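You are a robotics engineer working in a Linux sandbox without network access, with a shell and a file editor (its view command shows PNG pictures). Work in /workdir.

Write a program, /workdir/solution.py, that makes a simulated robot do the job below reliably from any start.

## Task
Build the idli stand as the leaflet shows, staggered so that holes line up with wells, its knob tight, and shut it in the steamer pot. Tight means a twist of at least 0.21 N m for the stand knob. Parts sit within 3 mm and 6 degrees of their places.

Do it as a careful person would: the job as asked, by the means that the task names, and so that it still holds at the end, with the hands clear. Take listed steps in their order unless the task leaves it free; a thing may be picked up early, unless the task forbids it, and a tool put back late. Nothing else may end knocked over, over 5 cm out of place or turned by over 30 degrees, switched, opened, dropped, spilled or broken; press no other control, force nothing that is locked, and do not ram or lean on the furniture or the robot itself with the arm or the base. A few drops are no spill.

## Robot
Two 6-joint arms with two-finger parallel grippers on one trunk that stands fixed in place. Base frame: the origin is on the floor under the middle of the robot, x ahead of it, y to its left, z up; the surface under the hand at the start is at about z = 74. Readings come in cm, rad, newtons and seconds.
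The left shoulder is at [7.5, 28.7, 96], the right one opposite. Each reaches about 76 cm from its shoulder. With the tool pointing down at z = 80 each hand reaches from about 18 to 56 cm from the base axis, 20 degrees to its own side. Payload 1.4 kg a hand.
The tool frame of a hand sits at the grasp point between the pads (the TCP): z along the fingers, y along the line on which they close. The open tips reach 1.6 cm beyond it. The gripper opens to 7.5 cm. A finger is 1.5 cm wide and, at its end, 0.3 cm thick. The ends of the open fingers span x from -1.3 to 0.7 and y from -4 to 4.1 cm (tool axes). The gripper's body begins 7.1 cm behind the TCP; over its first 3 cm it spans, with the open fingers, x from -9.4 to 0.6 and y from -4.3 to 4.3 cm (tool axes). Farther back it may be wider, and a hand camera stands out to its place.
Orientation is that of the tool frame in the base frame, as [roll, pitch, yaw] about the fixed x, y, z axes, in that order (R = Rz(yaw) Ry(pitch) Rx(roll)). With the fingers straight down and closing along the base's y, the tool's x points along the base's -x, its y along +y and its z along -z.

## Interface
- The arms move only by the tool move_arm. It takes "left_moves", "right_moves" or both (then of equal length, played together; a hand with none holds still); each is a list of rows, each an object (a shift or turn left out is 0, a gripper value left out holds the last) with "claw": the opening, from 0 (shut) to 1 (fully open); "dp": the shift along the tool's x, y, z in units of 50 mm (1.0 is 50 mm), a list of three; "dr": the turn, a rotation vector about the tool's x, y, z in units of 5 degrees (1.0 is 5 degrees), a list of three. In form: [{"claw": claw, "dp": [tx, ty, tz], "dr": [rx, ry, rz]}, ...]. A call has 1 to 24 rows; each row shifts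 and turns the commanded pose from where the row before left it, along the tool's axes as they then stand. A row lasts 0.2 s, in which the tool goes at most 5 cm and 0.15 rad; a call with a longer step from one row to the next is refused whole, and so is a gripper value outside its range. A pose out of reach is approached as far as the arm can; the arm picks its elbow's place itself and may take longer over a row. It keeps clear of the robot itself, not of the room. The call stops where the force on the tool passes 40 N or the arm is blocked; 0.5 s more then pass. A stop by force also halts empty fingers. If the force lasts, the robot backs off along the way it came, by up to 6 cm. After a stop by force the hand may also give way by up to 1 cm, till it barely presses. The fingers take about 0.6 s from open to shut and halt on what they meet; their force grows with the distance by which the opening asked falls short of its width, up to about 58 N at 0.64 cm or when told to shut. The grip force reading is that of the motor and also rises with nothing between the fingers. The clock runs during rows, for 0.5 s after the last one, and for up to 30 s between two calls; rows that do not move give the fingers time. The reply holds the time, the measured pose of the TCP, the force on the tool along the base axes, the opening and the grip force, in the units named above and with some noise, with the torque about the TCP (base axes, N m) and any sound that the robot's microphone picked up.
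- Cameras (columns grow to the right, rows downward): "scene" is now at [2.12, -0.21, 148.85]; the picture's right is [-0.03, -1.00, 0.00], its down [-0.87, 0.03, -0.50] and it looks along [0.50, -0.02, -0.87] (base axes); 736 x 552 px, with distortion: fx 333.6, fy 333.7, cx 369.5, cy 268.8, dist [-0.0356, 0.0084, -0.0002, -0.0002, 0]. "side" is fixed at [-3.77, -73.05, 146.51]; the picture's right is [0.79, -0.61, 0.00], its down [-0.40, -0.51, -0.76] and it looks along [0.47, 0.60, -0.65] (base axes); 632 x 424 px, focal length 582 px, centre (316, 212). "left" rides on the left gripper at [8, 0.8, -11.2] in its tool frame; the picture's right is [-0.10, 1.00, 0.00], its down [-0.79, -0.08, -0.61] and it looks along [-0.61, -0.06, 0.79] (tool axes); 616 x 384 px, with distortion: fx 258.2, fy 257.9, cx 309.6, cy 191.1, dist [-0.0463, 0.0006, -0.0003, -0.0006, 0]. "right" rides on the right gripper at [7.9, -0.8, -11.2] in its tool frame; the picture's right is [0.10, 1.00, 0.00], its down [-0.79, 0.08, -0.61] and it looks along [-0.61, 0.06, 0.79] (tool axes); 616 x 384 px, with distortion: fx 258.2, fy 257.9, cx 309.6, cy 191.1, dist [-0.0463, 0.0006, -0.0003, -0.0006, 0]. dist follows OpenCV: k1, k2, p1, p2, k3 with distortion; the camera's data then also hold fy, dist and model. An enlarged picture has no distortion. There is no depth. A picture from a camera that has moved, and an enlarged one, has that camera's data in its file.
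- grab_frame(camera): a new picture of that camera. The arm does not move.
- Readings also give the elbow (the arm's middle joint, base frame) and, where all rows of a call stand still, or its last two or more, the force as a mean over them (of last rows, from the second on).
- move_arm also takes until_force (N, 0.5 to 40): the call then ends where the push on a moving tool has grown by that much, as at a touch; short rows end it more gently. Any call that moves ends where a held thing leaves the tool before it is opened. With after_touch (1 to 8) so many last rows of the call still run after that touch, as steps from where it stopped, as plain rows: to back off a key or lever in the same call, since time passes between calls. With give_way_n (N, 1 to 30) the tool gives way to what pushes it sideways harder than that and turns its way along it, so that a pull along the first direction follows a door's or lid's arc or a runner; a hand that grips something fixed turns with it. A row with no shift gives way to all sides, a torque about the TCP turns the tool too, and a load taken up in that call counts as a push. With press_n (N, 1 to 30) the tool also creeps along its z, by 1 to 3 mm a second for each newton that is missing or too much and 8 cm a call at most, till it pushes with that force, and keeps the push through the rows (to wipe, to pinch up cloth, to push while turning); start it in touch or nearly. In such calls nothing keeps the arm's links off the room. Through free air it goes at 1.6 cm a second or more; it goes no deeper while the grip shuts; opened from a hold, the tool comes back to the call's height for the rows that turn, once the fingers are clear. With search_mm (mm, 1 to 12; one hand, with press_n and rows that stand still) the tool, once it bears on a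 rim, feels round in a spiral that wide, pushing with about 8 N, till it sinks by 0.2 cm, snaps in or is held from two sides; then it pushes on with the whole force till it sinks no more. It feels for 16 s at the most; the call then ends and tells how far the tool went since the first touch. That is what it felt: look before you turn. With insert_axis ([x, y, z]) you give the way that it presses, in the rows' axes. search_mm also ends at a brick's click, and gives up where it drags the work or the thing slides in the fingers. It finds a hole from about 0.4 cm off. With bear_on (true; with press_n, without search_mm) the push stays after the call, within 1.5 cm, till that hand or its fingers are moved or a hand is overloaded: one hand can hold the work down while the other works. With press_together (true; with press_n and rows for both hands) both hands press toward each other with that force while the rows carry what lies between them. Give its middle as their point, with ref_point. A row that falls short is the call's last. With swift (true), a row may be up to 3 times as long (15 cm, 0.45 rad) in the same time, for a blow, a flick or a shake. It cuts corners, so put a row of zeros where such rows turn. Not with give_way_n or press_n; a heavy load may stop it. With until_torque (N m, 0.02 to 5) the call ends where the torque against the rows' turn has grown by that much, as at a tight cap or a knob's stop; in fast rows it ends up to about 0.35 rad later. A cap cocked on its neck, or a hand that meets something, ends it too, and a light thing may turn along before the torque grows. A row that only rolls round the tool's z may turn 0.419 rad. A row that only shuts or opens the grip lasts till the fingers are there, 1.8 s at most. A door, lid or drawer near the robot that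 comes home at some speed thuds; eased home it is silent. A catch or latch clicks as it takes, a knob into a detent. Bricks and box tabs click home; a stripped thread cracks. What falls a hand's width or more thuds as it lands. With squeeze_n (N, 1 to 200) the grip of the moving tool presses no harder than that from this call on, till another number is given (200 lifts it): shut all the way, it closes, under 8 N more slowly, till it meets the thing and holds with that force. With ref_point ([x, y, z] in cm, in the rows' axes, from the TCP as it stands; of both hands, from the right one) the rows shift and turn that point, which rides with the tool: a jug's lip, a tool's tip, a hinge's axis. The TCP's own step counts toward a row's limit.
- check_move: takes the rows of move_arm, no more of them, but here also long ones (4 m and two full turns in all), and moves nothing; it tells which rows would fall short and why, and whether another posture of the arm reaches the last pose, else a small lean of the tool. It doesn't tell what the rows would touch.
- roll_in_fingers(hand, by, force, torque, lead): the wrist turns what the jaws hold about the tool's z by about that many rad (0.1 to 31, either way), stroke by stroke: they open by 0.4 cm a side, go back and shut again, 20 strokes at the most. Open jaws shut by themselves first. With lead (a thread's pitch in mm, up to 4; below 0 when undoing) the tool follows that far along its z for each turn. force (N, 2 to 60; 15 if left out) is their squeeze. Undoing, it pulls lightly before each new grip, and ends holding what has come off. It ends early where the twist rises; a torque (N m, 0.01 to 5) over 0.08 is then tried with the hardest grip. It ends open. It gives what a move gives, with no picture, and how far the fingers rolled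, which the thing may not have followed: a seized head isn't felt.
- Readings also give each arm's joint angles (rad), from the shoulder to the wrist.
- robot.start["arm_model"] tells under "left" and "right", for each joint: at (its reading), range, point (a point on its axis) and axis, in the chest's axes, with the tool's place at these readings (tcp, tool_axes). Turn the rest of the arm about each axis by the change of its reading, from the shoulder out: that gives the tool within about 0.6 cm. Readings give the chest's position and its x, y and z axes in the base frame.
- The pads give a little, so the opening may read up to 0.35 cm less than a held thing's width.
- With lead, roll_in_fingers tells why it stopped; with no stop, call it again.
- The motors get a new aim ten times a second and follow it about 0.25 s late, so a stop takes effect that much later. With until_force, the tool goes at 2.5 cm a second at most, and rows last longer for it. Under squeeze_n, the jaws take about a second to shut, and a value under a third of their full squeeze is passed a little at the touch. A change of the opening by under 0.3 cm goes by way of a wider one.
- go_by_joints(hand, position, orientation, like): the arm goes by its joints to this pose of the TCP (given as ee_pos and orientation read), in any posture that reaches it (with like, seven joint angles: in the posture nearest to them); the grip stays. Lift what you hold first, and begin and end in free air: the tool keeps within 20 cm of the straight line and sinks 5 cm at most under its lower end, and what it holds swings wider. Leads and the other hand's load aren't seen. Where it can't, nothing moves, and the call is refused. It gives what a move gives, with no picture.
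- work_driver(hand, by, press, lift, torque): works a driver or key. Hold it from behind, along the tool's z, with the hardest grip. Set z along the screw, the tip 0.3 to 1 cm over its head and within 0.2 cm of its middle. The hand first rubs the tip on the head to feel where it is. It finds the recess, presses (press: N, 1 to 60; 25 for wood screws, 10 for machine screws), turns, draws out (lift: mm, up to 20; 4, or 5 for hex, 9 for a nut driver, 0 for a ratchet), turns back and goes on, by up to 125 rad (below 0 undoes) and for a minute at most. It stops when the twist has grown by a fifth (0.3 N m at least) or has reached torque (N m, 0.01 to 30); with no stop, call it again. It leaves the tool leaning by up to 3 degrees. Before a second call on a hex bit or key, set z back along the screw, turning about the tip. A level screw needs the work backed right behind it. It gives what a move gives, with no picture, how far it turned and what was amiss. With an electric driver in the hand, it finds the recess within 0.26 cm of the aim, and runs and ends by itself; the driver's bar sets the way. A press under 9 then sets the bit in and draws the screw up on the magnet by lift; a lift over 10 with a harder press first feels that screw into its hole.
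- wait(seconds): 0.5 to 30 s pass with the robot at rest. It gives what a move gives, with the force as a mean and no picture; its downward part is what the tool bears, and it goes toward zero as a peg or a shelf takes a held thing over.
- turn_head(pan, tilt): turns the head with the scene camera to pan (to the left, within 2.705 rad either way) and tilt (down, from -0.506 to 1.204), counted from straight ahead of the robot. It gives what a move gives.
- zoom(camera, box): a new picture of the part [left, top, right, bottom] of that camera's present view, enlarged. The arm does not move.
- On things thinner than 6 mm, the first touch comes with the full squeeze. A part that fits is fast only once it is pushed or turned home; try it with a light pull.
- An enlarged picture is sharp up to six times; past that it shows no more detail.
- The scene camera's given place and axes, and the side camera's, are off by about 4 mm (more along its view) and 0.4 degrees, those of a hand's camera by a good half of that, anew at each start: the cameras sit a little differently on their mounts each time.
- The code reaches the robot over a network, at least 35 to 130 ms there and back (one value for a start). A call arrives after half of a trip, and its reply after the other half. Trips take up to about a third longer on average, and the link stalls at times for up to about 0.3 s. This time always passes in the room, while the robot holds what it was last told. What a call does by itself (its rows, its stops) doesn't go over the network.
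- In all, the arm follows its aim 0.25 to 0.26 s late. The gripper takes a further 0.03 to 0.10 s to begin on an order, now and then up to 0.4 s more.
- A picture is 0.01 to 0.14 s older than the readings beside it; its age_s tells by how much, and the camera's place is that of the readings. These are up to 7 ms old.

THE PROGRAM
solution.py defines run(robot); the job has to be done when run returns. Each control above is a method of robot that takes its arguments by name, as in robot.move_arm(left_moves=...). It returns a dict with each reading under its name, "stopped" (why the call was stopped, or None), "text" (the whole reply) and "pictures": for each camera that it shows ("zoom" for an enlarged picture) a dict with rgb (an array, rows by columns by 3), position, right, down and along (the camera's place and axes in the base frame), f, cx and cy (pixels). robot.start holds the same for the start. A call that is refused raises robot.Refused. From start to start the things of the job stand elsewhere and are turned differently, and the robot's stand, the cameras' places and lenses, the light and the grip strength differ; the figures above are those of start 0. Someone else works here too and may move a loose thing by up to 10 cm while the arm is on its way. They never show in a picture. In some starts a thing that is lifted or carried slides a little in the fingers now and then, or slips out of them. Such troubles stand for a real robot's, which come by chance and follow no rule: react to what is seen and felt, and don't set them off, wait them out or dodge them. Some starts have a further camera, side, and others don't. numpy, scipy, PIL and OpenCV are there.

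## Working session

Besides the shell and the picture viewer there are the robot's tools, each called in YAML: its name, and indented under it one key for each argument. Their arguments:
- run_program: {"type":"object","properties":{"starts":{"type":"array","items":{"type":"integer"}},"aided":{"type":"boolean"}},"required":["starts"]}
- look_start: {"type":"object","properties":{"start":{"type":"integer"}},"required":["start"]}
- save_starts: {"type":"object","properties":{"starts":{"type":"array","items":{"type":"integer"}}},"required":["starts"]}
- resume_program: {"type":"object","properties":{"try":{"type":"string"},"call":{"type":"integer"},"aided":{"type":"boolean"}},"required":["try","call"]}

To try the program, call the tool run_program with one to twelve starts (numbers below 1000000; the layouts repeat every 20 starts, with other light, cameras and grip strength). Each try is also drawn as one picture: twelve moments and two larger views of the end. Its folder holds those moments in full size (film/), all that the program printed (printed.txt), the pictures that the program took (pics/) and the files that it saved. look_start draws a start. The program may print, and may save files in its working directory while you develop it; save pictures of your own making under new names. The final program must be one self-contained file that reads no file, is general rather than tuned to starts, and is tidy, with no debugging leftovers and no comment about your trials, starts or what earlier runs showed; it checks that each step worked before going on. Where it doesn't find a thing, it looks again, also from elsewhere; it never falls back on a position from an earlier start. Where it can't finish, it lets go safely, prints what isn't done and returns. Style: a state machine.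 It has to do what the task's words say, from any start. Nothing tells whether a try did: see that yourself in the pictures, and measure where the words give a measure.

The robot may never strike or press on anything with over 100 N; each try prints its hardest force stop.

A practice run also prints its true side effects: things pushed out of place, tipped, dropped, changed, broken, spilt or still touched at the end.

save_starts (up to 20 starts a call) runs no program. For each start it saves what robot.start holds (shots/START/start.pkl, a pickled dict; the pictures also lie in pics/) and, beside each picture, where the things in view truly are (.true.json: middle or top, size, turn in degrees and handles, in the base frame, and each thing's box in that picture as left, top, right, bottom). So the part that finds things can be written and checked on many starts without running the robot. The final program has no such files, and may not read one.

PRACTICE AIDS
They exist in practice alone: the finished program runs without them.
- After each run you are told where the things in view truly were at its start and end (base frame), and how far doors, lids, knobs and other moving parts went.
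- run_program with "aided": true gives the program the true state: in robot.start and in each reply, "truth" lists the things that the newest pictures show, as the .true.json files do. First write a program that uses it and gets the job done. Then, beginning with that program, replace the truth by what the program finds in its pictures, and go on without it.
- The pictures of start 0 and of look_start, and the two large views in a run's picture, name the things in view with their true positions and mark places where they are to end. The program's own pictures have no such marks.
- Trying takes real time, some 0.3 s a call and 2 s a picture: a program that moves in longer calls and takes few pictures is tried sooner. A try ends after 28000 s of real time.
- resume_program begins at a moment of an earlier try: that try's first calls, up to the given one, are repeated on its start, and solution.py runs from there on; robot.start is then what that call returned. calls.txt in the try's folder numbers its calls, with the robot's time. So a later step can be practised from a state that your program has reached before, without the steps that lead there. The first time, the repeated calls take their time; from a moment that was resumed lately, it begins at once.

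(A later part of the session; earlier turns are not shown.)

```bash
cd /workdir; cat src/a_core.py src/b_vision.py
```

```text
"""Builds an idli stand as its leaflet shows and shuts it in the steamer pot.

Lengths are in cm and angles in rad. The world frame is the robot's base frame as the head
camera sees it, levelled on the plates that lie on the tray.
"""
import contextlib
import itertools
import time

import cv2
import numpy as np
from scipy.optimize import least_squares
from scipy.spatial import cKDTree
from scipy.spatial.transform import Rotation

UP = np.array([0.0, 0.0, 1.0])
DEG = np.pi / 180
TABLE = 74.0
TRAY_FLOOR = 0.4


class Trouble(Exception):
    """A step did not work; the state machine looks again and may try it anew."""


# ---------------------------------------------------------------- geometry

def rot_x(a):
    c, s = np.cos(a), np.sin(a)
    return np.array([[1.0, 0, 0], [0, c, -s], [0, s, c]])


def rot_y(a):
    c, s = np.cos(a), np.sin(a)
    return np.array([[c, 0, s], [0, 1.0, 0], [-s, 0, c]])


def rot_z(a):
    c, s = np.cos(a), np.sin(a)
    return np.array([[c, -s, 0], [s, c, 0], [0, 0, 1.0]])


def from_rotvec(v):
    return cv2.Rodrigues(np.asarray(v, float))[0]


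def to_rotvec(m):
    return Rotation.from_matrix(m).as_rotvec()


def wrap(a, period=2 * np.pi):
    return (a + period / 2) % period - period / 2


def flat(v):
    """Length of the level part of a vector."""
    v = np.asarray(v)
    return np.hypot(v[..., 0], v[..., 1])


def bearing(v):
    return np.arctan2(v[1], v[0])


def heading(a):
    return np.array([np.cos(a), np.sin(a), 0.0])


def ring(radius, z, count=12):
    angles = np.arange(count) * 2 * np.pi / count
    return np.column_stack([radius * np.cos(angles), radius * np.sin(angles), np.full(count, float(z))])


class Pose:
    """A rigid frame: its origin p and its axes, the columns of R."""

    def __init__(self, p, R=None):
        self.p = np.array(p, float)
        self.R = np.eye(3) if R is None else np.array(R, float)

    def __matmul__(self, other):
        return Pose(self.p + self.R @ other.p, self.R @ other.R)

    def inverse(self):
        return Pose(-self.R.T @ self.p, self.R.T)

    def apply(self, points):
        return np.asarray(points, float) @ self.R.T + self.p

    def local(self, points):
        return (np.asarray(points, float) - self.p) @ self.R

    def shifted(self, by):
        return Pose(self.p + by, self.R)

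    def nudged(self, twist):
        """Shifted by twist[:3] and turned about its origin by twist[3:], along the world's axes."""
        return Pose(self.p + twist[:3], from_rotvec(twist[3:]) @ self.R)

    def twist_from(self, other):
        return np.r_[self.p - other.p, to_rotvec(self.R @ other.R.T)]

    @property
    def yaw(self):
        return np.arctan2(self.R[1, 0] - self.R[0, 1], self.R[0, 0] + self.R[1, 1])

    @property
    def lean(self):
        return np.arccos(np.clip(self.R[2, 2], -1, 1))


def hand_axes(azimuth, tilt):
    """Tool axes with the fingers closing level and leaning from straight down toward an azimuth."""
    return rot_z(azimuth) @ rot_y(np.pi - tilt)


# ---------------------------------------------------------------- kinematics

UPPER_ARM = 26.4
FOREARM = np.array([-6.0, 0.0, 24.5])
WRIST_LINK = 7.4
WRIST_TO_TCP = np.array([4.41, 0.0, 16.63])
JOINT_LOW = np.array([-2.58, -1.535, 0.45, -1.535, -1.535, -2.059])
JOINT_HIGH = np.array([2.58, 2.059, 3.054, 1.535, 1.535, 2.059])


def arm_frames(base, q):
    """Frames of the shoulder, the elbow, the two wrist joints and the TCP."""
    shoulder = Pose(base + 2.0 * heading(q[0]), rot_z(q[0]) @ rot_y(q[1]))
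    elbow = Pose(shoulder.p + UPPER_ARM * shoulder.R[:, 2], shoulder.R @ rot_y(q[2]))
    pitch = Pose(elbow.apply(FOREARM), elbow.R @ rot_y(q[3]))
    wrist = Pose(pitch.p + WRIST_LINK * pitch.R[:, 2], pitch.R @ rot_x(q[4]) @ rot_z(q[5]))
    return shoulder, elbow, pitch, wrist, Pose(wrist.apply(WRIST_TO_TCP), wrist.R)


def arm_joints(base, tcp):
    """Joint angles for a pose of the TCP; out of reach the arm comes out stretched."""
    wrist = tcp.apply(-WRIST_TO_TCP) - base
    swing = bearing(wrist)
    m = rot_z(-swing) @ tcp.R
    pitch = np.arctan2(m[0, 2], m[2, 2]) % (2 * np.pi)
    out = flat(wrist) - 2.0 - WRIST_LINK * np.sin(pitch)
    up = wrist[2] - WRIST_LINK * np.cos(pitch)
    fore = np.hypot(FOREARM[0], FOREARM[2])
    cos_bend = (out ** 2 + up ** 2 - UPPER_ARM ** 2 - fore ** 2) / (2 * UPPER_ARM * fore)
    bend = np.arccos(np.clip(cos_bend, -1, 1))
    lift = np.arctan2(out, up) - np.arctan2(fore * np.sin(bend), UPPER_ARM + fore * np.cos(bend))
    elbow = bend - np.arctan2(FOREARM[0], FOREARM[2])
    return np.array([swing, lift, elbow, pitch - lift - elbow,
                     -np.arcsin(np.clip(m[1, 2], -1, 1)), np.arctan2(m[1, 0], m[1, 1])])


# ---------------------------------------------------------------- pictures

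def picture_pose(picture):
    axes = np.column_stack([picture["right"], picture["down"], picture["along"]])
    return Pose(picture["position"], Rotation.from_matrix(axes).as_matrix())


class View:
    """A picture with its camera's pose in the world."""

    def __init__(self, picture, pose):
        self.pose = pose
        self.rgb = np.asarray(picture["rgb"], np.float32)
        self.size = np.array(self.rgb.shape[1::-1])
        self.focal = np.array([picture["f"], picture.get("fy", picture["f"])], float)
        self.centre = np.array([picture["cx"], picture["cy"]], float)
        self.dist = np.array(picture.get("dist", np.zeros(5)), float)

    def project(self, points):
        local = self.pose.local(points)
        xy = local[..., :2] / np.maximum(local[..., 2:], 0.1)
        if self.dist.any():
            r2 = np.minimum((xy ** 2).sum(-1, keepdims=True), 3.0)
            xy = xy * (1 + self.dist[0] * r2 + self.dist[1] * r2 ** 2)
        return xy * self.focal + self.centre

    def inside(self, pixels, margin=2):
        return ((pixels >= margin) & (pixels < self.size - margin)).all(-1)

    def scale(self, point):
        """Pixels to the cm at a point."""
        return self.focal[0] / max(self.pose.local(point)[2], 1.0)

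    def sample(self, pixels, image=None):
        pixels = np.asarray(pixels, np.float32)
        return cv2.remap(self.rgb if image is None else image, pixels[..., 0], pixels[..., 1],
                         cv2.INTER_LINEAR, borderMode=cv2.BORDER_REPLICATE)

    def grey(self, points):
        return self.sample(self.project(points)[None])[0].mean(1)

    def darkness(self, point, inner, outer):
        """How much darker a level ring about a point is than a wider one, from 0 to 1."""
        inside, outside = (np.median(self.grey(point + ring(radius, 0, 24))) for radius in (inner, outer))
        return 1 - (inside + 5) / (outside + 5)

    def dark_spots(self, width):
        """Middles of the small dark spots on bright ground, up to a width in pixels."""
        grey = self.rgb.mean(2)
        kernel = cv2.getStructuringElement(cv2.MORPH_ELLIPSE, (int(width) | 1,) * 2)
        ground = cv2.morphologyEx(grey, cv2.MORPH_CLOSE, kernel)
        depth = ground - grey
        mask = (depth > 0.25 * ground) & (ground > 60)
        count, labels, stats, _ = cv2.connectedComponentsWithStats(mask.astype(np.uint8))
        rows, cols = np.nonzero(mask)
        label, weight = labels[rows, cols], depth[rows, cols]
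        total = np.bincount(label, weight, count) + 1e-9
        middles = np.column_stack([np.bincount(label, weight * cols, count) / total,
                                   np.bincount(label, weight * rows, count) / total])
        w, h, area = stats[:, 2], stats[:, 3], stats[:, 4]
        return middles[(area >= 4) & (np.maximum(w, h) < width) & (area > 0.45 * w * h)]


def edge_field(rgb, floor=3.0):
    """Each pixel's edge as a complex number: up to 1 long, at twice the angle of its gradient."""
    soft = cv2.GaussianBlur(rgb, (0, 0), 0.8)
    dx, dy = cv2.Sobel(soft, -1, 1, 0, scale=0.125), cv2.Sobel(soft, -1, 0, 1, scale=0.125)
    xx, yy, xy = ((a * b).sum(2) for a, b in ((dx, dx), (dy, dy), (dx, dy)))
    noise = floor * (0.3 + soft.mean(2) / 150)
    return (xx - yy + 2j * xy) / (xx + yy + 3 * noise ** 2)


def refine(view, pose, twist, points, targets, normals, noise, sigma):
    """Improves the twist of a frame so that its points fall on target pixels, along the normals."""
    for _ in range(3):
        moved = pose.nudged(twist)
        world = moved.apply(points)
        pixels = view.project(world)
        slope = np.column_stack([((view.project(world + 0.01 * axis) - pixels) * normals).sum(1) / 0.01
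                                 for axis in np.eye(3)])
        jacobian = np.c_[slope, np.cross(world - moved.p, slope)] * sigma / noise
        miss = ((targets - pixels) * normals).sum(1) / noise
        weighted = jacobian.T / (1 + (miss / 2) ** 2)
        twist = twist + sigma * np.linalg.solve(weighted @ jacobian + np.eye(6), weighted @ miss - twist / sigma)
    return twist


def fit_spots(view, spots, pose, points, sigma, reach, rolls=(0.0,)):
    """Moves a frame till its points fall on spots in the picture.

    sigma holds the prior's six deviations, reach how many pixels the guess may be off and rolls
    the turns of the picture to try. Returns the frame and the mask of the points that were matched.
    """
    scale = view.scale(pose.apply(points.mean(0)))
    best = pose, np.zeros(len(points), bool)
    if len(spots) < 6:
        return best
    tree, guess, leads = cKDTree(spots), view.project(pose.apply(points)), []
    for roll in rolls:
        rolled = (guess - guess.mean(0)) @ rot_z(roll)[:2, :2] + guess.mean(0)
        shifts = (spots[None] - rolled[:, None]).reshape(-1, 2)
        shifts = shifts[np.hypot(*shifts.T) < reach]
        if len(shifts):
            votes = cKDTree(shifts).query_ball_point(shifts, 0.35 * scale, return_length=True)
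            for _ in range(3):
                shift = shifts[np.argmax(votes)]
                leads.append((votes.max(), rolled + shift))
                votes = np.where(np.hypot(*(shifts - shift).T) < 0.6 * scale, 0, votes)
    tight = max(1.2, 0.06 * scale)
    for _, pixels in sorted(leads, key=lambda lead: -lead[0])[:8]:
        twist = np.zeros(6)
        for gate in (0.45 * scale, 0.45 * scale, 0.4 * scale, 0.3 * scale, 0.15 * scale, tight):
            gap, nearest = tree.query(pixels)
            used = gap < gate
            if used.sum() < 5:
                break
            twist = refine(view, pose, twist, points[used].repeat(2, 0), spots[nearest[used]].repeat(2, 0),
                           np.tile(np.eye(2), (used.sum(), 1)), 0.25 * gate, sigma)
            pixels = view.project(pose.nudged(twist).apply(points))
        else:
            used = tree.query(pixels)[0] < tight
            if used.sum() > best[1].sum():
                best = pose.nudged(twist), used
    return best


class Outline:
    """The edges that a round thing shows.

    An arc (radius, height, bulge, first, last) runs between two angles, in degrees from its point
    nearest the camera, on both sides; a bead's outline bulges out, or in, by the bead's radius.
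    A wall (radius, low, high) gives the two upright edges of a cylinder. grain is the finest
    detail that counts.
    """

    def __init__(self, grain, arcs, walls=()):
        self.grain, self.arcs, self.walls = grain, arcs, walls
        self.middle = np.mean([arc[1] for arc in arcs]) * UP

    def seen_from(self, eye):
        """Points on the edges and the edges' directions, for a camera at a point of the thing's frame."""
        points, tangents = [], []
        for radius, height, bulge, first, last in self.arcs:
            count = int(np.clip((last - first) * DEG * radius / (3 * self.grain), 3, 60))
            angles = (first + (last - first) * (np.arange(count) + 0.5) / count) * DEG
            angles = bearing(eye) + np.r_[angles, -angles]
            out = np.column_stack([np.cos(angles), np.sin(angles), 0 * angles])
            middle, along = radius * out + height * UP, np.cross(UP, out)
            across = np.cross(along, eye - middle) * np.sign(eye[2] - height)
            points.append(middle + bulge * across / np.linalg.norm(across, axis=1, keepdims=True))
            tangents.append(along)
        for radius, low, high in self.walls:
            heights = np.linspace(low, high, int(np.clip((high - low) / (3 * self.grain), 3, 30)))
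            for side in (-1, 1):
                foot = radius * heading(bearing(eye) + side * np.arccos(min(radius / flat(eye), 1)))
                points.append(foot + heights[:, None] * UP)
                tangents.append(np.tile(UP, (len(heights), 1)))
        return np.vstack(points), np.vstack(tangents)

    def in_picture(self, view, pose):
        """The edges' points in the thing's frame, their pixels and their normals in the picture."""
        points, tangents = self.seen_from(pose.local(view.pose.p))
        pixels = view.project(pose.apply(points))
        along = view.project(pose.apply(points + 0.01 * tangents)) - pixels
        return points, pixels, along[:, ::-1] * [1, -1] / (np.linalg.norm(along, axis=1, keepdims=True) + 1e-9)

    def best_shift(self, view, pose, reach):
        """The shift in the picture, up to a reach in cm, that lays the outline best on its edges."""
        scale = view.scale(pose.apply(self.middle))
        shrink = max(self.grain * scale / 1.2, 1.0)
        _, pixels, normals = self.in_picture(view, pose)
        span = int(reach * scale / shrink) + 1
        field = edge_field(cv2.resize(view.rgb, None, fx=1 / shrink, fy=1 / shrink, interpolation=cv2.INTER_AREA))
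        field = np.pad(field, 2 * span + 2)
        corners = np.round((pixels + 0.5) / shrink - 0.5).astype(int) + span + 2
        total = np.zeros((2 * span + 1,) * 2)
        for (x, y), turn in zip(corners, (normals @ [1, -1j]) ** 2):
            window = field[max(y, 0):y + 2 * span + 1, max(x, 0):x + 2 * span + 1]
            if window.shape == total.shape:
                total += (window * turn).real
        offsets = np.moveaxis(np.mgrid[-span:span + 1, -span:span + 1][::-1], 0, -1)
        total *= 1 - 0.15 * (offsets ** 2).sum(-1) / span ** 2
        return offsets[np.unravel_index(np.argmax(total), total.shape)] * shrink

    def fit(self, view, pose, sigma, reach):
        """Moves a pose till the outline lies on the picture's edges; also tells what share of it does."""
        grain = max(self.grain * view.scale(pose.apply(self.middle)), 1.2)
        soft = cv2.GaussianBlur(view.rgb, (0, 0), max(0.25 * grain, 0.7))
        shift, twist, share = self.best_shift(view, pose, reach), np.zeros(6), 0.0
        for gate in np.array([2.0, 2.0, 1.5, 1.0, 0.7, 0.5]) * grain:
            points, pixels, normals = self.in_picture(view, pose.nudged(twist))
            pixels, shift = pixels + shift, 0
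            offsets, found = nearest_edges(view, soft, pixels, normals, gate)
            if found.sum() < 8:
                return pose, 0.0
            share = found.mean()
            twist = refine(view, pose, twist, points[found], (pixels + offsets[:, None] * normals)[found],
                           normals[found], 0.4 * gate, sigma)
        return pose.nudged(twist), share


def nearest_edges(view, image, pixels, normals, gate):
    """For each pixel, how far along its normal a clear edge that runs its way lies, and whether one does."""
    steps = np.linspace(-gate - 1.5, gate + 1.5, 31)
    line = pixels[:, None] + steps[:, None] * normals[:, None]

    def slope(direction):
        ahead, behind = (view.sample(line + sign * direction[:, None], image) for sign in (0.7, -0.7))
        return np.linalg.norm(ahead - behind, axis=2) / (0.3 + (ahead + behind).mean(2) / 300)

    across, along = slope(normals), slope(normals[:, ::-1] * [1, -1])
    before, here, after = across[:, :-2], across[:, 1:-1], across[:, 2:]
    peaks = (here >= before) & (here > after) & (here > 4.0) & (along[:, 1:-1] < 0.55 * here)
    offsets = steps[1:-1] + (steps[1] - steps[0]) * (after - before) / np.maximum(4 * here - 2 * (before + after), 1e-6)
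    merit = np.where(peaks & (np.abs(offsets) < gate), np.sqrt(here) * np.exp(-(offsets / (gate + 1)) ** 2), 0)
    best = np.arange(len(pixels)), merit.argmax(1)
    return offsets[best], (merit[best] > 0) & view.inside(pixels, gate + 2)


class Chart:
    """The table from straight above, put together from enlarged pictures taken from one place."""

    CORNER, CELL, SHAPE = np.array([10.0, -80.0]), 0.1, (900, 1400)

    def __init__(self, views):
        self.views, self.eye, self.fields = views, views[0].pose.p, {}
        self.rgb = np.zeros(self.SHAPE + (3,), np.float32)
        to_table = np.array([[0, self.CELL, self.CORNER[0]], [self.CELL, 0, self.CORNER[1]], [0, 0, TABLE]])
        for view in views:
            lens = np.array([[view.focal[0], 0, view.centre[0]], [0, view.focal[1], view.centre[1]], [0, 0, 1]])
            warp = lens @ view.pose.R.T @ (to_table - np.outer(self.eye, [0, 0, 1]))
            cv2.warpPerspective(view.rgb, warp, self.SHAPE[::-1], self.rgb,
                                cv2.INTER_LINEAR | cv2.WARP_INVERSE_MAP, cv2.BORDER_TRANSPARENT)

    def swell(self, height):
        """How much larger than life the chart shows what is at a height over the table."""
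        return (self.eye[2] - TABLE) / (self.eye[2] - TABLE - height)

    def field(self, shrink):
        if shrink not in self.fields:
            small = cv2.resize(self.rgb, None, fx=1 / shrink, fy=1 / shrink, interpolation=cv2.INTER_AREA)
            self.fields[shrink] = edge_field(small, 3.0 * np.sqrt(shrink))
        return self.fields[shrink]

    def rings(self, radii, height, shrink):
        """For each cell, how clearly level rings at a height show about it, from 0 to 1."""
        radii = np.array(radii) * self.swell(height) / (self.CELL * shrink)
        half = int(radii.max()) + 3
        rows, cols = np.mgrid[-half:half + 1, -half:half + 1]
        weight = sum(np.exp(-(np.hypot(rows, cols) - radius) ** 2 / 0.8) for radius in radii)
        kernel = weight / weight.sum() * np.exp(2j * np.arctan2(rows, cols))
        field = self.field(shrink)
        return sum(cv2.filter2D(part(field), -1, part(kernel), borderType=cv2.BORDER_CONSTANT)
                   for part in (np.real, np.imag))

    def peaks(self, score, height, least, apart):
        """Where the feet of the things stand that score best, with their scores."""
        shrink = self.SHAPE[0] / len(score)
        size = int(apart / (self.CELL * shrink)) | 1
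        cells = np.argwhere((score > least) & (score == cv2.dilate(score, np.ones((size, size)))))
        places = self.CORNER + ((cells + 0.5) * shrink - 0.5) * self.CELL
        places = self.eye[:2] + (places - self.eye[:2]) / self.swell(height)
        return sorted(((score[tuple(cell)], np.r_[place, TABLE]) for cell, place in zip(cells, places)),
                      key=lambda peak: -peak[0])

    def bare_table(self, seeds):
        """For every other cell, whether it shows the same even surface as most of a ring of seeds."""
        small = cv2.resize(self.rgb, None, fx=0.5, fy=0.5, interpolation=cv2.INTER_AREA)
        logs = np.log(cv2.GaussianBlur(small, (0, 0), 0.8) + 16)
        tones = np.dstack([logs.mean(2), 2 * (logs[..., 0] - logs[..., 2])])
        rough = np.linalg.norm(cv2.morphologyEx(tones, cv2.MORPH_GRADIENT, np.ones((3, 3))), axis=2)
        even = cv2.erode((rough < 0.17).astype(np.uint8), np.ones((3, 3)))
        labels = cv2.connectedComponents(even, connectivity=4)[1]
        keep = []
        for points in seeds:
            cells = np.clip((points[:, :2] - self.CORNER) / (2 * self.CELL), 0, np.array(even.shape) - 1).astype(int)
            keep.append(np.bincount(labels[cells[:, 0], cells[:, 1]], minlength=2)[1:].argmax() + 1)
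        return np.isin(labels, keep)
```

```bash
cd /workdir; cat src/c_things.py src/d_arm.py
```

```text
# ---------------------------------------------------------------- the things

ROD_TOP = 16.3
COLLAR_TOP = 1.6
SPACER_HEIGHT = 2.0
HUB_HEIGHT = 1.3
TIER = SPACER_HEIGHT + HUB_HEIGHT
TIERS = 4
KNOB_SEAT = COLLAR_TOP + TIERS * TIER
THREAD_LENGTH = 0.6  # from where the knob rests on the thread to its seat
WELL_DEPTH = 1.0
PLATE_RADIUS = 7.65
POT_RIM = 15.5
POT_FLOOR = 0.4
LID_SEAT = 14.7
STAGGER, PLATE_PERIOD = 60 * DEG, 120 * DEG
HOLES = np.array([radius * heading((angle + group) * DEG) + 0.1 * UP for group in (0, 120, 240)
                  for radius, angle in [(4.0, 0), (5.2, -8), (5.2, 8), (6.4, -14), (6.4, 0), (6.4, 14)]])


class Kind:
    """A round part; heights count from its foot, a plate's from the foot of its hub.

    body lists (radius, top) of upright cylinders that enclose it and hull (radius, height) of the
    rings that lead when it is carried. outline is what the head sees of it and handle what a hand's
    camera sees. The fingers' tips take it at the height grip, where it is width thick.
    """

    def __init__(self, name, body, hull=(), outline=None, handle=None, grip=0.0, width=0.0, squeeze=0.0, weight=0.0):
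        self.name, self.body, self.outline, self.handle = name, body, outline, handle or outline
        self.grip, self.width, self.squeeze, self.weight = grip, width, squeeze, weight
        self.hull = np.vstack([np.zeros((0, 3))] + [ring(r, z, 20 if r > 2 else 4) for r, z in hull])
        self.radius = max(radius for radius, _ in body)
        self.opening = width + 1.5


ROD = Outline(0.025, [(0.197, 16.3, 0, 0, 180), (0.284, 16.145, 0, 0, 80)], [(0.293, 14.9, 16.0)])
THREADED_SPACER = Outline(0.04, [(0.765, 1.97, 0, 0, 150)], [(0.792, 0.3, 1.9)])
BARE_SEAT = Outline(0.04, [(0.377, 0, 0, 0, 100)], [(0.293, 0.2, 1.9)])
SPACER = Kind(
    "spacer", [(0.8, SPACER_HEIGHT)], [(0.8, 0)],
    Outline(0.06, [(0.762, 1.97, 0, 0, 180), (0.395, 1.97, 0, 0, 180)]),
    Outline(0.04, [(0.783, 1.97, 0, 0, 180), (0.377, 1.97, 0, 0, 180), (0.795, 0, 0, 0, 80)], [(0.792, 0.1, 1.9)]),
    grip=1.1, width=1.6, squeeze=30, weight=0.2)
PLATE = Kind(
    "plate", [(PLATE_RADIUS, 0.3), (0.9, HUB_HEIGHT)], [(PLATE_RADIUS, -0.2), (6.0, -WELL_DEPTH)],
    Outline(0.08, [(7.554, 0.1, 0.09, 0, 180)]),
    grip=0.4, width=1.8, squeeze=50, weight=1.5)
KNOB = Kind(
    "knob", [(1.5, 3.3)], [(1.0, 0)],
    Outline(0.06, [(1.315, 2.962, 0.16, 90, 180), (1.478, 1.874, 0, 0, 80), (0.874, 0, 0, 0, 80)],
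            [(1.51, 1.95, 2.85), (0.851, 0.1, 1.0)]),
    grip=1.7, width=3.0, squeeze=40, weight=0.2)
LID = Kind(
    "lid", [(9.1, 1.6), (7.5, 3.2), (5.0, 4.7), (1.7, 8.0)], [(9.1, 0)],
    Outline(0.1, [(8.99, 0.885, 0.123, 0, 130), (8.99, 0.885, -0.123, 0, 110), (1.22, 7.22, 0.35, 80, 180)]),
    Outline(0.04, [(1.228, 7.185, 0.35, 90, 180), (1.354, 6.27, 0.2, 0, 90)], [(1.56, 6.5, 7.1)]),
    grip=6.0, width=3.2, squeeze=50, weight=1.0)
POT = Kind(
    "pot", [(9.1, POT_RIM)], outline=Outline(0.1, [(8.895, 15.44, 0.174, 0, 180), (8.895, 15.44, -0.174, 0, 180)]))
POT_HANDLE = Kind("pot handle", [(2.4, 13.5)])
STAND = Kind(
    "stand", [(5.6, 1.0), (1.0, COLLAR_TOP), (0.8, ROD_TOP)], [(5.6, 0), (PLATE_RADIUS, 2.6)],
    Outline(0.08, [(5.41, 0.33, 0, 0, 180), (0.82, 1.66, 0, 0, 130)], [(0.29, 4, 16)]), ROD,
    grip=ROD_TOP - 1.2, width=0.6, squeeze=58, weight=1.0)
BUILT_STAND = Kind(  # its heights count from the foot of its knob
    "built stand", [(PLATE_RADIUS, -1.0), (1.5, 3.3)], [(5.6, -KNOB_SEAT), (PLATE_RADIUS, -12.0), (PLATE_RADIUS, -6.0)],
    KNOB.outline, grip=1.9, width=3.0, squeeze=58, weight=7.0)


class Thing:
    def __init__(self, kind, pose):
        self.kind, self.pose = kind, pose

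    @property
    def p(self):
        return self.pose.p

    def cylinders(self):
        return [(self.p[0], self.p[1], radius, self.p[2] + top) for radius, top in self.kind.body]


def plate_height(tier):
    """Of a plate's hub over the stand's foot; the lowest plate is tier 1."""
    return COLLAR_TOP + tier * TIER - HUB_HEIGHT


def deviations(level, height, lean, yaw=1e-3):
    return np.array([level, level, height, lean, lean, yaw])


def fit_plate(view, guess, sigma, reach):
    """A plate's pose by its holes, at whatever turn, and how many of them were seen."""
    scale = view.scale(guess.p)
    spots = view.dark_spots(max(9, scale))
    if len(spots) < 6:
        return guess, 0
    leads = []
    for turn in np.arange(-60, 60, 4) * DEG:
        pose = guess @ Pose(np.zeros(3), rot_z(turn))
        shifts = (spots[None] - view.project(pose.apply(HOLES))[:, None]).reshape(-1, 2)
        shifts = shifts[np.hypot(*shifts.T) < reach * scale]
        if len(shifts):
            leads.append((cKDTree(shifts).query_ball_point(shifts, 0.2 * scale, return_length=True).max(), pose))
    leads.sort(key=lambda lead: -lead[0])
    fits = [fit_spots(view, spots, pose, HOLES, sigma, reach * scale) for _, pose in leads[:3]]
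    return max([(pose, used.sum()) for pose, used in fits], key=lambda fit: fit[1], default=(guess, 0))


# ---------------------------------------------------------------- the arms

FULL_OPENING = 7.5
STIFFNESS = np.array([8000, 8000, 8000, 4000, 1000, 1000])  # N cm to the rad
TIP = np.array([0.7, 0.0, 1.6])  # between the fingers' foremost corners, in the TCP's frame

# Joint offsets, base shift, camera shift, camera turn and the give of four joints under gravity.
ERROR_MEAN = np.r_[np.zeros(15), np.array([0.2, 0.3, 0.5, 0.1]) * DEG]
ERROR_SIGMA = np.r_[np.array([0.7, 1, 1, 4, 3, 4]) * DEG, 1.5, 1, 1, [0.3] * 3,
                    [0.3 * DEG] * 3, np.array([0.2, 0.5, 0.4, 0.3]) * DEG]


class Arm:
    """One arm with its gripper and camera. Poses given to it are those of the fingers' tip.

    load is the thing that it holds, with its pose in the tip's frame; way_out is the pose to which
    it has to withdraw before it may go anywhere else.
    """

    def __init__(self, robot, side):
        self.robot, self.side = robot, side
        start = robot.start
        axis = start["arm_model"][side]["point"][0]
        self.base = np.array([axis[0], axis[1], 0.0]) + start["chest position"]
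        self.error = ERROR_MEAN.copy()
        self.take_readings(start)
        self.aim, self.goal = self.reading, self.pose
        self.trim = np.zeros(6)
        self.weight = 0.0
        self.load = self.way_out = None
        self.parked = self.adrift = self.shaking = False
        self.mount = self.reading.inverse() @ picture_pose(start["pictures"][side])
        self.lens = View(start["pictures"][side], Pose(np.zeros(3)))

    def take_readings(self, reply):
        turn = Rotation.from_euler("xyz", reply[self.side + "_orientation"])
        self.reading = Pose(reply[self.side + "_ee_pos"], turn.as_matrix())
        self.opening = reply[self.side + "_gripper_width"]
        self.force = np.array(reply[self.side + "_force"])
        self.angles = list(reply[self.side + "_joint angles"])
        self.torque = np.array(reply[self.side + "_wrist_torque"])
        self.stopped = reply["stopped"] or ("out of reach" if "out of reach" in reply["text"] else None)

    # From the motors' readings to true poses and back.

    @staticmethod
    def joint_errors(q, error):
        fore = q[1] + q[2]
        hand = np.sin(fore + q[3]) * np.cos(q[4])
        elbow = 0.98 * np.sin(fore) - 0.24 * np.cos(fore) + 0.3 * hand
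        loads = np.array([1.3 * np.sin(q[1]) + elbow, elbow, hand, np.sin(q[4])])
        return error[:6] + np.r_[0, loads * error[15:], 0]

    def true_tcp(self, reading, error):
        q = arm_joints(self.base, reading)
        return arm_frames(self.base + error[6:9], q + self.joint_errors(q, error))[-1]

    def true_mount(self, error):
        return self.mount.nudged(error[9:15])

    def camera_pose(self, reading, error):
        return self.true_tcp(reading, error) @ self.true_mount(error)

    def joints_for(self, pose):
        """The motors' angles that bring the tip to a pose."""
        q = arm_joints(self.base + self.error[6:9], pose @ Pose(-TIP))
        return q - self.joint_errors(q - self.error[:6], self.error)

    def margin(self, pose):
        """How far the nearest joint stays from its end at a pose; below 0 out of reach."""
        q = self.joints_for(pose)
        return min((q - JOINT_LOW).min(), (JOINT_HIGH - q).min())

    @property
    def pose(self):
        return self.true_tcp(self.reading, self.error) @ Pose(TIP)

    @property
    def eye(self):
        """The camera's pose in the tip's frame."""
        return Pose(-TIP) @ self.true_mount(self.error)

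    # Moving.

    def aim_for(self, pose):
        """The command for a pose, led by as much as the soft joints give under the load."""
        q = self.joints_for(pose.nudged(self.trim))
        shoulder, elbow, pitch, wrist, tcp = arm_frames(self.base, q)
        hinges = [(shoulder, 1), (elbow, 1), (pitch, 1), (pitch, 0), (wrist, 2)]
        lift = [np.cross(frame.R[:, axis], tcp.apply(TIP) - frame.p)[2] for frame, axis in hinges]
        return arm_frames(self.base, q + self.weight * np.r_[0, lift] / STIFFNESS)[-1]

    def rows_through(self, aims):
        steps = [last.inverse() @ aim for last, aim in zip([self.aim] + aims, aims)]
        return [{"dp": (step.p / 5).tolist(), "dr": (to_rotvec(step.R) / (5 * DEG)).tolist()} for step in steps]

    def allows(self, poses):
        """Asks the robot whether the arm can pass through the poses."""
        rows = self.rows_through([self.aim_for(pose) for pose in poses[::-len(poses) // 20][::-1]])
        return "fall short" not in self.robot.check_move(**{self.side + "_moves": rows})["text"]

    def send(self, rows, **options):
        self.take_readings(self.robot.move_arm(**{self.side + "_moves": rows}, **options))
        self.parked, self.shaking = False, True
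        if self.stopped:
            self.aim, self.goal, self.trim, self.adrift = self.reading, self.pose, np.zeros(6), True
        if self.load and self.opening < max(self.load.kind.width - 0.9, 0.15):
            name, self.load, self.weight = self.load.kind.name, None, 0.0
            raise Trouble(f"the {name} has slipped out of the fingers")
        if self.stopped and "until_torque" not in options:
            raise Trouble(f"the {self.side} arm was stopped: {self.stopped}")

    def realign(self):
        """After a stop the robot's own aim is not known; in free air this sets it anew."""
        angles = Rotation.from_matrix(self.aim.R).as_euler("xyz")
        self.take_readings(self.robot.go_by_joints(hand=self.side, position=self.aim.p.tolist(),
                                                   orientation=angles.tolist(), like=self.angles))
        self.adrift = False

    def follow(self, poses, opening=None, **options):
        """Passes through the poses, one to a row."""
        aims = []
        for pose in poses:
            last = aims[-1] if aims else self.aim
            twist = self.aim_for(pose).twist_from(last)
            count = int(max(np.linalg.norm(twist[:3]) / 4.8, np.linalg.norm(twist[3:]) / 0.145)) + 1
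            aims += [last.nudged(twist * (k + 1) / count) for k in range(count)]
        self.goal = poses[-1]
        for first in range(0, len(aims), 24):
            rows = self.rows_through(aims[first:first + 24])
            self.aim = aims[first:first + 24][-1]
            if opening is not None:
                rows[0]["claw"] = opening / FULL_OPENING
            self.send(rows, **options)
            if self.stopped:
                return

    def slide(self, to, speed=8.0, **options):
        """Goes straight to a pose, at a speed in cm a second."""
        twist = to.twist_from(self.goal)
        length = max(np.linalg.norm(twist[:3]), 25 * np.linalg.norm(twist[3:]))
        count = int(length / (0.2 * speed)) + 1
        self.follow([self.goal.nudged(twist * (k + 1) / count) for k in range(count)], **options)

    @property
    def lag(self):
        """The twist from where the tip is to where it should be."""
        return self.goal.twist_from(self.pose)

    def turn_about(self, point, angle, step=8 * DEG, **options):
        """Swings the hand about the upright through a point."""
        angles = np.linspace(0, angle, int(abs(angle) / step) + 2)[1:]
        self.follow([Pose(point, rot_z(a)) @ self.goal.shifted(-point) for a in angles], **options)

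    def settle(self, within=0.07, tries=4):
        """In free air, leads the command by what the joints fall short, till the tip is at its goal."""
        for _ in range(tries):
            if np.linalg.norm(self.lag[:3]) < within:
                break
            if np.linalg.norm(self.lag[:3]) > 3.0:
                raise Trouble(f"something holds the {self.side} arm back")
            self.trim = self.trim + np.clip(0.8 * self.lag, -1.5, 1.5)
            self.follow([self.goal] * 2)

    def bear(self, weight):
        """Takes up a weight in newtons where the hand is; below 0 it presses down."""
        for step in np.linspace(self.weight, weight, int(np.ceil(abs(weight - self.weight) / 7.5)) + 1)[1:]:
            slight, self.weight = abs(step - self.weight) < 0.5, step
            if not slight:
                self.follow([self.goal] * 2)

    def grip(self, opening, **options):
        self.send([{"claw": opening / FULL_OPENING}, {}], **options)

    @property
    def load_pose(self):
        return self.pose @ self.load.pose

    def tip_for(self, pose):
        """The tip's pose that brings the load to a pose."""
        return pose @ self.load.pose.inverse()

    # Looking.

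    def look(self, point, radius):
        """An enlarged view of a ball about a point, taken once the hand has come to rest."""
        if self.shaking:
            time.sleep(0.3)
            self.shaking = False
        self.lens.pose = self.camera_pose(self.reading, self.error)
        picture = take_picture(self.robot, self.side, self.lens, point, radius)
        self.reading = picture_pose(picture) @ self.mount.inverse()
        return View(picture, self.camera_pose(self.reading, self.error))

    def calibrate(self, sightings):
        """Fits the arm's errors to pairs of a reading and the camera's true pose."""
        noise = np.r_[[0.1] * 3, [0.15 * DEG] * 3]

        def misfit(error):
            misses = [self.camera_pose(reading, error).twist_from(seen) / noise for reading, seen in sightings]
            return np.r_[np.concatenate(misses), (error - ERROR_MEAN) / ERROR_SIGMA]

        fit = least_squares(misfit, self.error, x_scale=ERROR_SIGMA, loss="soft_l1", f_scale=2.0)
        self.error = fit.x
        self.goal = self.true_tcp(self.aim, self.error) @ Pose(TIP)
        return np.abs(fit.fun[:6 * len(sightings)]).reshape(-1, 6).max(1)


def take_picture(robot, camera, lens, point=None, radius=None):
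    if point is None:
        return robot.grab_frame(camera=camera)["pictures"][camera]
    half = np.clip(radius * lens.scale(point), lens.size[1] / 12, lens.size[1] / 2) * lens.size / lens.size[1]
    middle = np.clip(lens.project(point), half, lens.size - half)
    box = np.r_[middle - half, middle + half]
    return robot.zoom(camera=camera, box=[int(round(v)) for v in box])["pictures"]["zoom"]


class Head:
    """The scene camera; level is the correction that its given pose needs."""

    def __init__(self, robot):
        self.robot = robot
        self.level = Pose(np.zeros(3))
        self.lens = View(robot.start["pictures"]["scene"], picture_pose(robot.start["pictures"]["scene"]))

    def look(self, point=None, radius=None):
        picture = take_picture(self.robot, "scene", self.lens, point, radius)
        view = View(picture, self.level @ picture_pose(picture))
        if point is None:
            self.lens = view
        return view

    def correct(self, by):
        self.level = by @ self.level
        self.lens.pose = by @ self.lens.pose
```

```bash
cd /workdir; cat src/e_plan.py
```

```text
# ---------------------------------------------------------------- planning

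PLATFORM_FRONT, PLATFORM_TOP = 16.5, 90.0
TILTS = np.array([-14, -4, 6, 16, 25, 33, 40, 47, 55, 63, 71]) * DEG
SWINGS = np.arange(-120, 121, 15) * DEG
HOVER = 3.0


def hand_balls(opening):
    """The hand as balls (x, y, z, radius) in the frame of the fingers' tip."""
    balls = []
    for depth in (0.2, 1.0, 2.0, 3.3, 5.0, 6.8, 8.7):
        radius = 0.15 + 0.11 * depth
        for x in np.linspace(-radius, radius - 1.0 - depth, 2 + int(depth / 2)):
            balls += [(x, side * (opening / 2 + radius), -depth, radius) for side in (-1, 1)]
    balls += [(x, y, -10.2, 1.7) for x in (-1.4, -3.8, -6.2, -8.6) for y in (-2.9, 0, 2.9)]
    balls += [(x, 0, -13.6, 1.3) for x in (-0.5, 1.5, 3.5, 5.5)]
    return np.array(balls + [(7.9, 0, -13.6, 2.2), (-5.1, 0, -14.5, 3.6), (-5.1, 0, -18.2, 4.5)])


def arm_balls(arm, pose, balls):
    """Middles and radii of the balls of a hand at a pose, with those of its wrist and forearm."""
    _, elbow, pitch, _, _ = arm_frames(arm.base + arm.error[6:9], arm_joints(arm.base, pose @ Pose(-TIP)))
    middles = np.vstack([pose.apply(balls[:, :3]), np.linspace(pitch.p, elbow.p, 5)[:3]])
    return middles, np.r_[balls[:, 3], 5.5, 4.5, 4.5]


def share_in_sight(arm, pose, balls, marks, eye):
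    """What share of some points an eye sees past the arm at a pose."""
    middles, radii = arm_balls(arm, pose, balls)
    rays = (eye - marks) / np.linalg.norm(eye - marks, axis=1, keepdims=True)
    misses = np.linalg.norm(np.cross(middles - marks[:, None], rays[:, None]), axis=2)
    return (misses > radii).all(1).mean()


def grasp_pose(point, azimuth, tilt):
    """The tip's pose that brings the pads round an upright axis, reaching down to a point on it."""
    back = 0.55 * (np.cos(tilt) - np.sin(tilt))
    return Pose(point - back * heading(azimuth) + max(-np.sin(tilt) - 0.1, 0) * UP, hand_axes(azimuth, tilt))


def rod_room(tilt):
    """How far an upright rod may stand up between the fingers before it meets the gripper's body."""
    return 7.8 / max(np.cos(tilt), 0.3) - 0.5


def stance(arm, pose):
    """A pose as reach, bearing and height from the arm's base, swing against that bearing and tilt."""
    offset = pose.p - arm.base
    azimuth = bearing(pose.R[:, 1]) - np.pi / 2
    return np.array([flat(offset), bearing(offset), pose.p[2], wrap(azimuth - bearing(offset)),
                     np.arctan2(pose.R[:, 2] @ heading(azimuth), -pose.R[2, 2])])


def pose_at(arm, reach, direction, height, swing, tilt):
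    return Pose(np.r_[(arm.base + reach * heading(direction))[:2], height], hand_axes(direction + swing, tilt))


class Room:
    """What stands in the way: upright cylinders (x, y, radius, top) and, behind them, a leaning wall."""

    def __init__(self, things, back):
        shoulders = [(6, y, 8.0, 101) for y in (-30, 30)]
        self.cylinders = np.array([part for thing in things for part in thing.cylinders()] + shoulders, float)
        self.back = back

    def gap(self, points, radii=0.0):
        """The least distance from the balls to anything."""
        out = flat(points[:, None, :2] - self.cylinders[:, :2]) - self.cylinders[:, 2]
        over = points[:, None, 2] - self.cylinders[:, 3]
        platform = np.column_stack([points[:, 0] - PLATFORM_FRONT, points[:, 2] - PLATFORM_TOP])
        out, over = np.c_[out, platform[:, 0]], np.c_[over, platform[:, 1]]
        gaps = np.where((out > 0) & (over > 0), np.hypot(out, over), np.maximum(out, over)).min(1)
        wall = self.back + 0.3 * (points[:, 2] - TABLE) - points[:, 0]
        return (np.minimum(gaps, wall) - radii).min()

    def hides(self, point, eye):
        """Whether something stands between a point and an eye."""
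        sight = np.linspace(point, point + (eye - point) * min(20 / (eye[2] - point[2]), 1), 50)[:, None]
        return ((flat(sight[..., :2] - self.cylinders[:, :2]) < self.cylinders[:, 2])
                & (sight[..., 2] < self.cylinders[:, 3])).any()

    def clearance(self, arm, pose, balls, load=None):
        """The least gap of the arm at a pose and of its load, points in the tip's frame."""
        points, radii = arm_balls(arm, pose, balls)
        bulky = radii > 1.2
        floor = (points[bulky, 2] - radii[bulky]).min() - TABLE - 1.0
        gap = min(floor, self.gap(points, radii))
        return gap if load is None else min(gap, self.gap(pose.apply(load)))

    def cost(self, arm, poses, balls):
        """How awkward the worst of the poses is; infinite where one can't be taken."""
        margin = min(arm.margin(pose) for pose in poses)
        if margin < 0.06:
            return np.inf
        gap = min(self.clearance(arm, pose, balls) for pose in poses)
        if gap < 0.15:
            return np.inf
        return 6 * max(0.35 - margin, 0) + 1.5 * max(1.6 - gap, 0) ** 2 + 0.25 * stance(arm, poses[0])[3] ** 2

    def route(self, arm, start, end, balls, load=None, speed=20.0):
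        """Poses, one to a row, that lead clear of everything from one pose to another, or None."""
        first, last = stance(arm, start), stance(arm, end)
        needed = [min(self.clearance(arm, pose, balls, load) - 0.1, 2.0) for pose in (start, end)]
        usual = max(first[2], last[2], 93)
        for height in [usual] + sorted((94, 98, 103, 108, 112), key=lambda z: abs(z - usual - 2)):
            for inward in (0, 3, 7):
                corners = [first, first.copy(), last.copy(), last]
                for corner in corners[1:3]:
                    corner[2] = height
                    corner[0] += np.clip(42 - corner[0], -inward, inward)
                path = []
                for a, b in zip(corners, corners[1:]):
                    count = int(np.ceil(np.linalg.norm((b - a) * [1, 40, 1, 15, 25]) / 1.5))
                    path += [pose_at(arm, *(a + (b - a) * (k + 1) / count)) for k in range(count)]
                if all(arm.margin(pose) > 0.02 and self.clearance(arm, pose, balls, load) > min(
                        2.0, *(gap + 0.15 * flat(pose.p - tip.p) for gap, tip in zip(needed, (start, end))))
                       for pose in path[:-1]):
                    return paced(path[:-1] + [end], start, speed)
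        return None


def paced(path, start, speed):
    """Thins a path of small steps out to rows, starting and ending gently."""
    path = [start] + path
    steps = np.array([b.twist_from(a) for a, b in zip(path, path[1:])])
    lengths = np.maximum(np.linalg.norm(steps[:, :3], axis=1), 25 * np.linalg.norm(steps[:, 3:], axis=1))
    marks = np.r_[0, np.cumsum(lengths + 1e-6)]
    rows, done = [], 0.0
    while done < marks[-1]:
        done = min(done + min(0.2 * speed, 0.8 + 0.7 * done, 0.8 + 0.4 * (marks[-1] - done)), marks[-1])
        k = min(np.searchsorted(marks, done) - 1, len(steps) - 1)
        rows.append(path[k].nudged(steps[k] * (done - marks[k]) / (marks[k + 1] - marks[k])))
    return rows


class Goal:
    """Where a carried thing may end: at the first of the points that the arm can serve.

    It comes straight down by rise, turned to one of the yaws. On a rod it is let go where the rod
    nears the gripper's body; then it may have to be given a twist. The head should see the marks.
    """

    def __init__(self, room, points, rise, yaws=None, rod_top=0.0, twist=0.0, marks=None, eye=None):
        self.room, self.points, self.rise, self.rod_top, self.twist = room, points, rise, rod_top, twist
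        self.yaws, self.marks, self.eye = yaws, marks, eye

    def best(self, arm, load):
        """How awkward the best way is, and the poses in which the thing comes over its place and is let go."""
        tip, balls = load.pose.inverse(), hand_balls(load.kind.opening)
        for point in self.points:
            drop = max(self.rod_top - rod_room(np.arccos(-tip.R[2, 2])) - point[2] - tip.p[2], 0)
            radial = bearing(point - arm.base) + np.pi / 2 - bearing(tip.R[:, 1])
            ways = []
            for yaw in radial + SWINGS if self.yaws is None else self.yaws:
                over, end = Pose(point + self.rise * UP, rot_z(yaw)), Pose(point + drop * UP, rot_z(yaw))
                poses = [end, over] + [Pose(point, rot_z(yaw + self.twist))] * bool(self.twist)
                cost = self.room.cost(arm, [pose @ tip for pose in poses], balls)
                if cost < np.inf and self.marks is not None:
                    cost += 8 * (1 - share_in_sight(arm, over @ tip, balls, self.marks, self.eye)) ** 2
                ways.append((cost + 0.4 * drop + 2 * max(drop - 3, 0), over, end))
            way = min(ways, key=lambda way: way[0])
            if way[0] < np.inf:
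                return way
        return np.inf, None, None


def grasps(thing, arms, room, rod_top=0.0):
    """All ways to take a thing, as awkwardness, arm and pose; a rod through it may stand up to a height."""
    upright = thing.pose @ Pose(np.zeros(3), rot_z(-thing.pose.yaw))
    balls = hand_balls(thing.kind.opening)
    for arm, tilt, swing in itertools.product(arms, TILTS, SWINGS):
        if flat(thing.p - arm.base) < 75 and thing.p[2] + thing.kind.grip + rod_room(tilt) > rod_top:
            grasp = upright @ grasp_pose(thing.kind.grip * UP, bearing(thing.p - arm.base) + swing, tilt)
            cost = room.cost(arm, [grasp, grasp.shifted(HOVER * UP)], balls)
            if cost < np.inf:
                yield cost, arm, grasp


class Stroke:
    """A clockwise turn of the knob: the hand grips at the azimuth first and swings by angle."""

    def __init__(self, arm, plate, tilt, first, angle):
        self.arm, self.plate, self.tilt, self.first, self.angle = arm, plate, tilt, first, angle
        self.frictions = []

    @classmethod
    def best(cls, arms, scene):
        """The longest stroke that shows in the plate's holes when the stand turns along, or None."""
        point, room, balls = scene.top_knob.p + KNOB.grip * UP, scene.room(scene.stack), hand_balls(KNOB.opening)
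        for steps, tilt, arm in itertools.product((11, 10, 9, 7, 6, 5, 4), TILTS[[3, 4, 2, 5, 6]],
                                                  sorted(arms, key=lambda arm: flat(point - arm.base))):
            azimuths = bearing(point - arm.base) + SWINGS[len(SWINGS) // 2 - steps // 2:][:steps + 1]
            poses = [grasp_pose(point, azimuth, tilt) for azimuth in azimuths]
            if all(arm.margin(pose) > 0.15 and room.clearance(arm, pose, balls) > 1 for pose in poses):
                return cls(arm, scene.top_plate, tilt, azimuths[-1], azimuths[-1] - azimuths[0])
        return None


def calibration_views(arm, scene):
    """Seven postures, as unlike as can be, from which a hand's camera sees the plates; with the point to look at."""
    middles, room, balls = np.array([plate.p for plate in scene.plates]), scene.room(), hand_balls(FULL_OPENING)
    views, postures = [], []
    for x, y, swing, tilt in itertools.product(range(24, 57, 8), range(-12, 45, 8), (-30, 0, 30), (0, 20, 40)):
        point = np.array([x, y, 95.0])
        pose = Pose(point, hand_axes(bearing(middles.mean(0) - point) + swing * DEG, tilt * DEG))
        local = (pose @ arm.eye).local(middles)
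        across, down = local[:, :2].T / np.maximum(local[:, 2], 0.1)
        in_view = (np.abs(across) < 1) & (down > -0.65) & (down < -0.2)
        if (in_view.sum() >= 2 and flat(point - arm.base) > 26 and abs(stance(arm, pose)[3]) < 1.6
                and arm.margin(pose) > 0.3 and room.clearance(arm, pose, balls) > 4):
            views.append((pose, middles[in_view].mean(0)))
            postures.append(arm.joints_for(pose) * [2, 2, 1, 1, 2, 1])
    if len(views) < 7:
        raise Trouble(f"the {arm.side} hand's camera can't be brought to see the plates")
    postures = np.array(postures)
    chosen = [np.argmin(np.linalg.norm(postures - postures.mean(0), axis=1))]
    while len(chosen) < 7:
        chosen.append(np.argmax(np.linalg.norm(postures[:, None] - postures[chosen], axis=2).min(1)))
    return [views[k] for k in sorted(chosen, key=lambda k: postures[k, 5])]


def lookouts(arm, room):
    """Poses from which a hand's camera looks down on its half of the table, as steeply as the arm can."""
    inward, balls = -np.sign(arm.base[1]), hand_balls(FULL_OPENING)
    for reach, direction in [(50, 45), (48, 20), (46, -25), (30, -20), (30, 10), (34, 45)]:
        poses = (pose_at(arm, reach, inward * direction * DEG, 98, 0, tilt) for tilt in TILTS)
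        yield from itertools.islice((pose for pose in poses if room.cost(arm, [pose], balls) < 1), 1)
```

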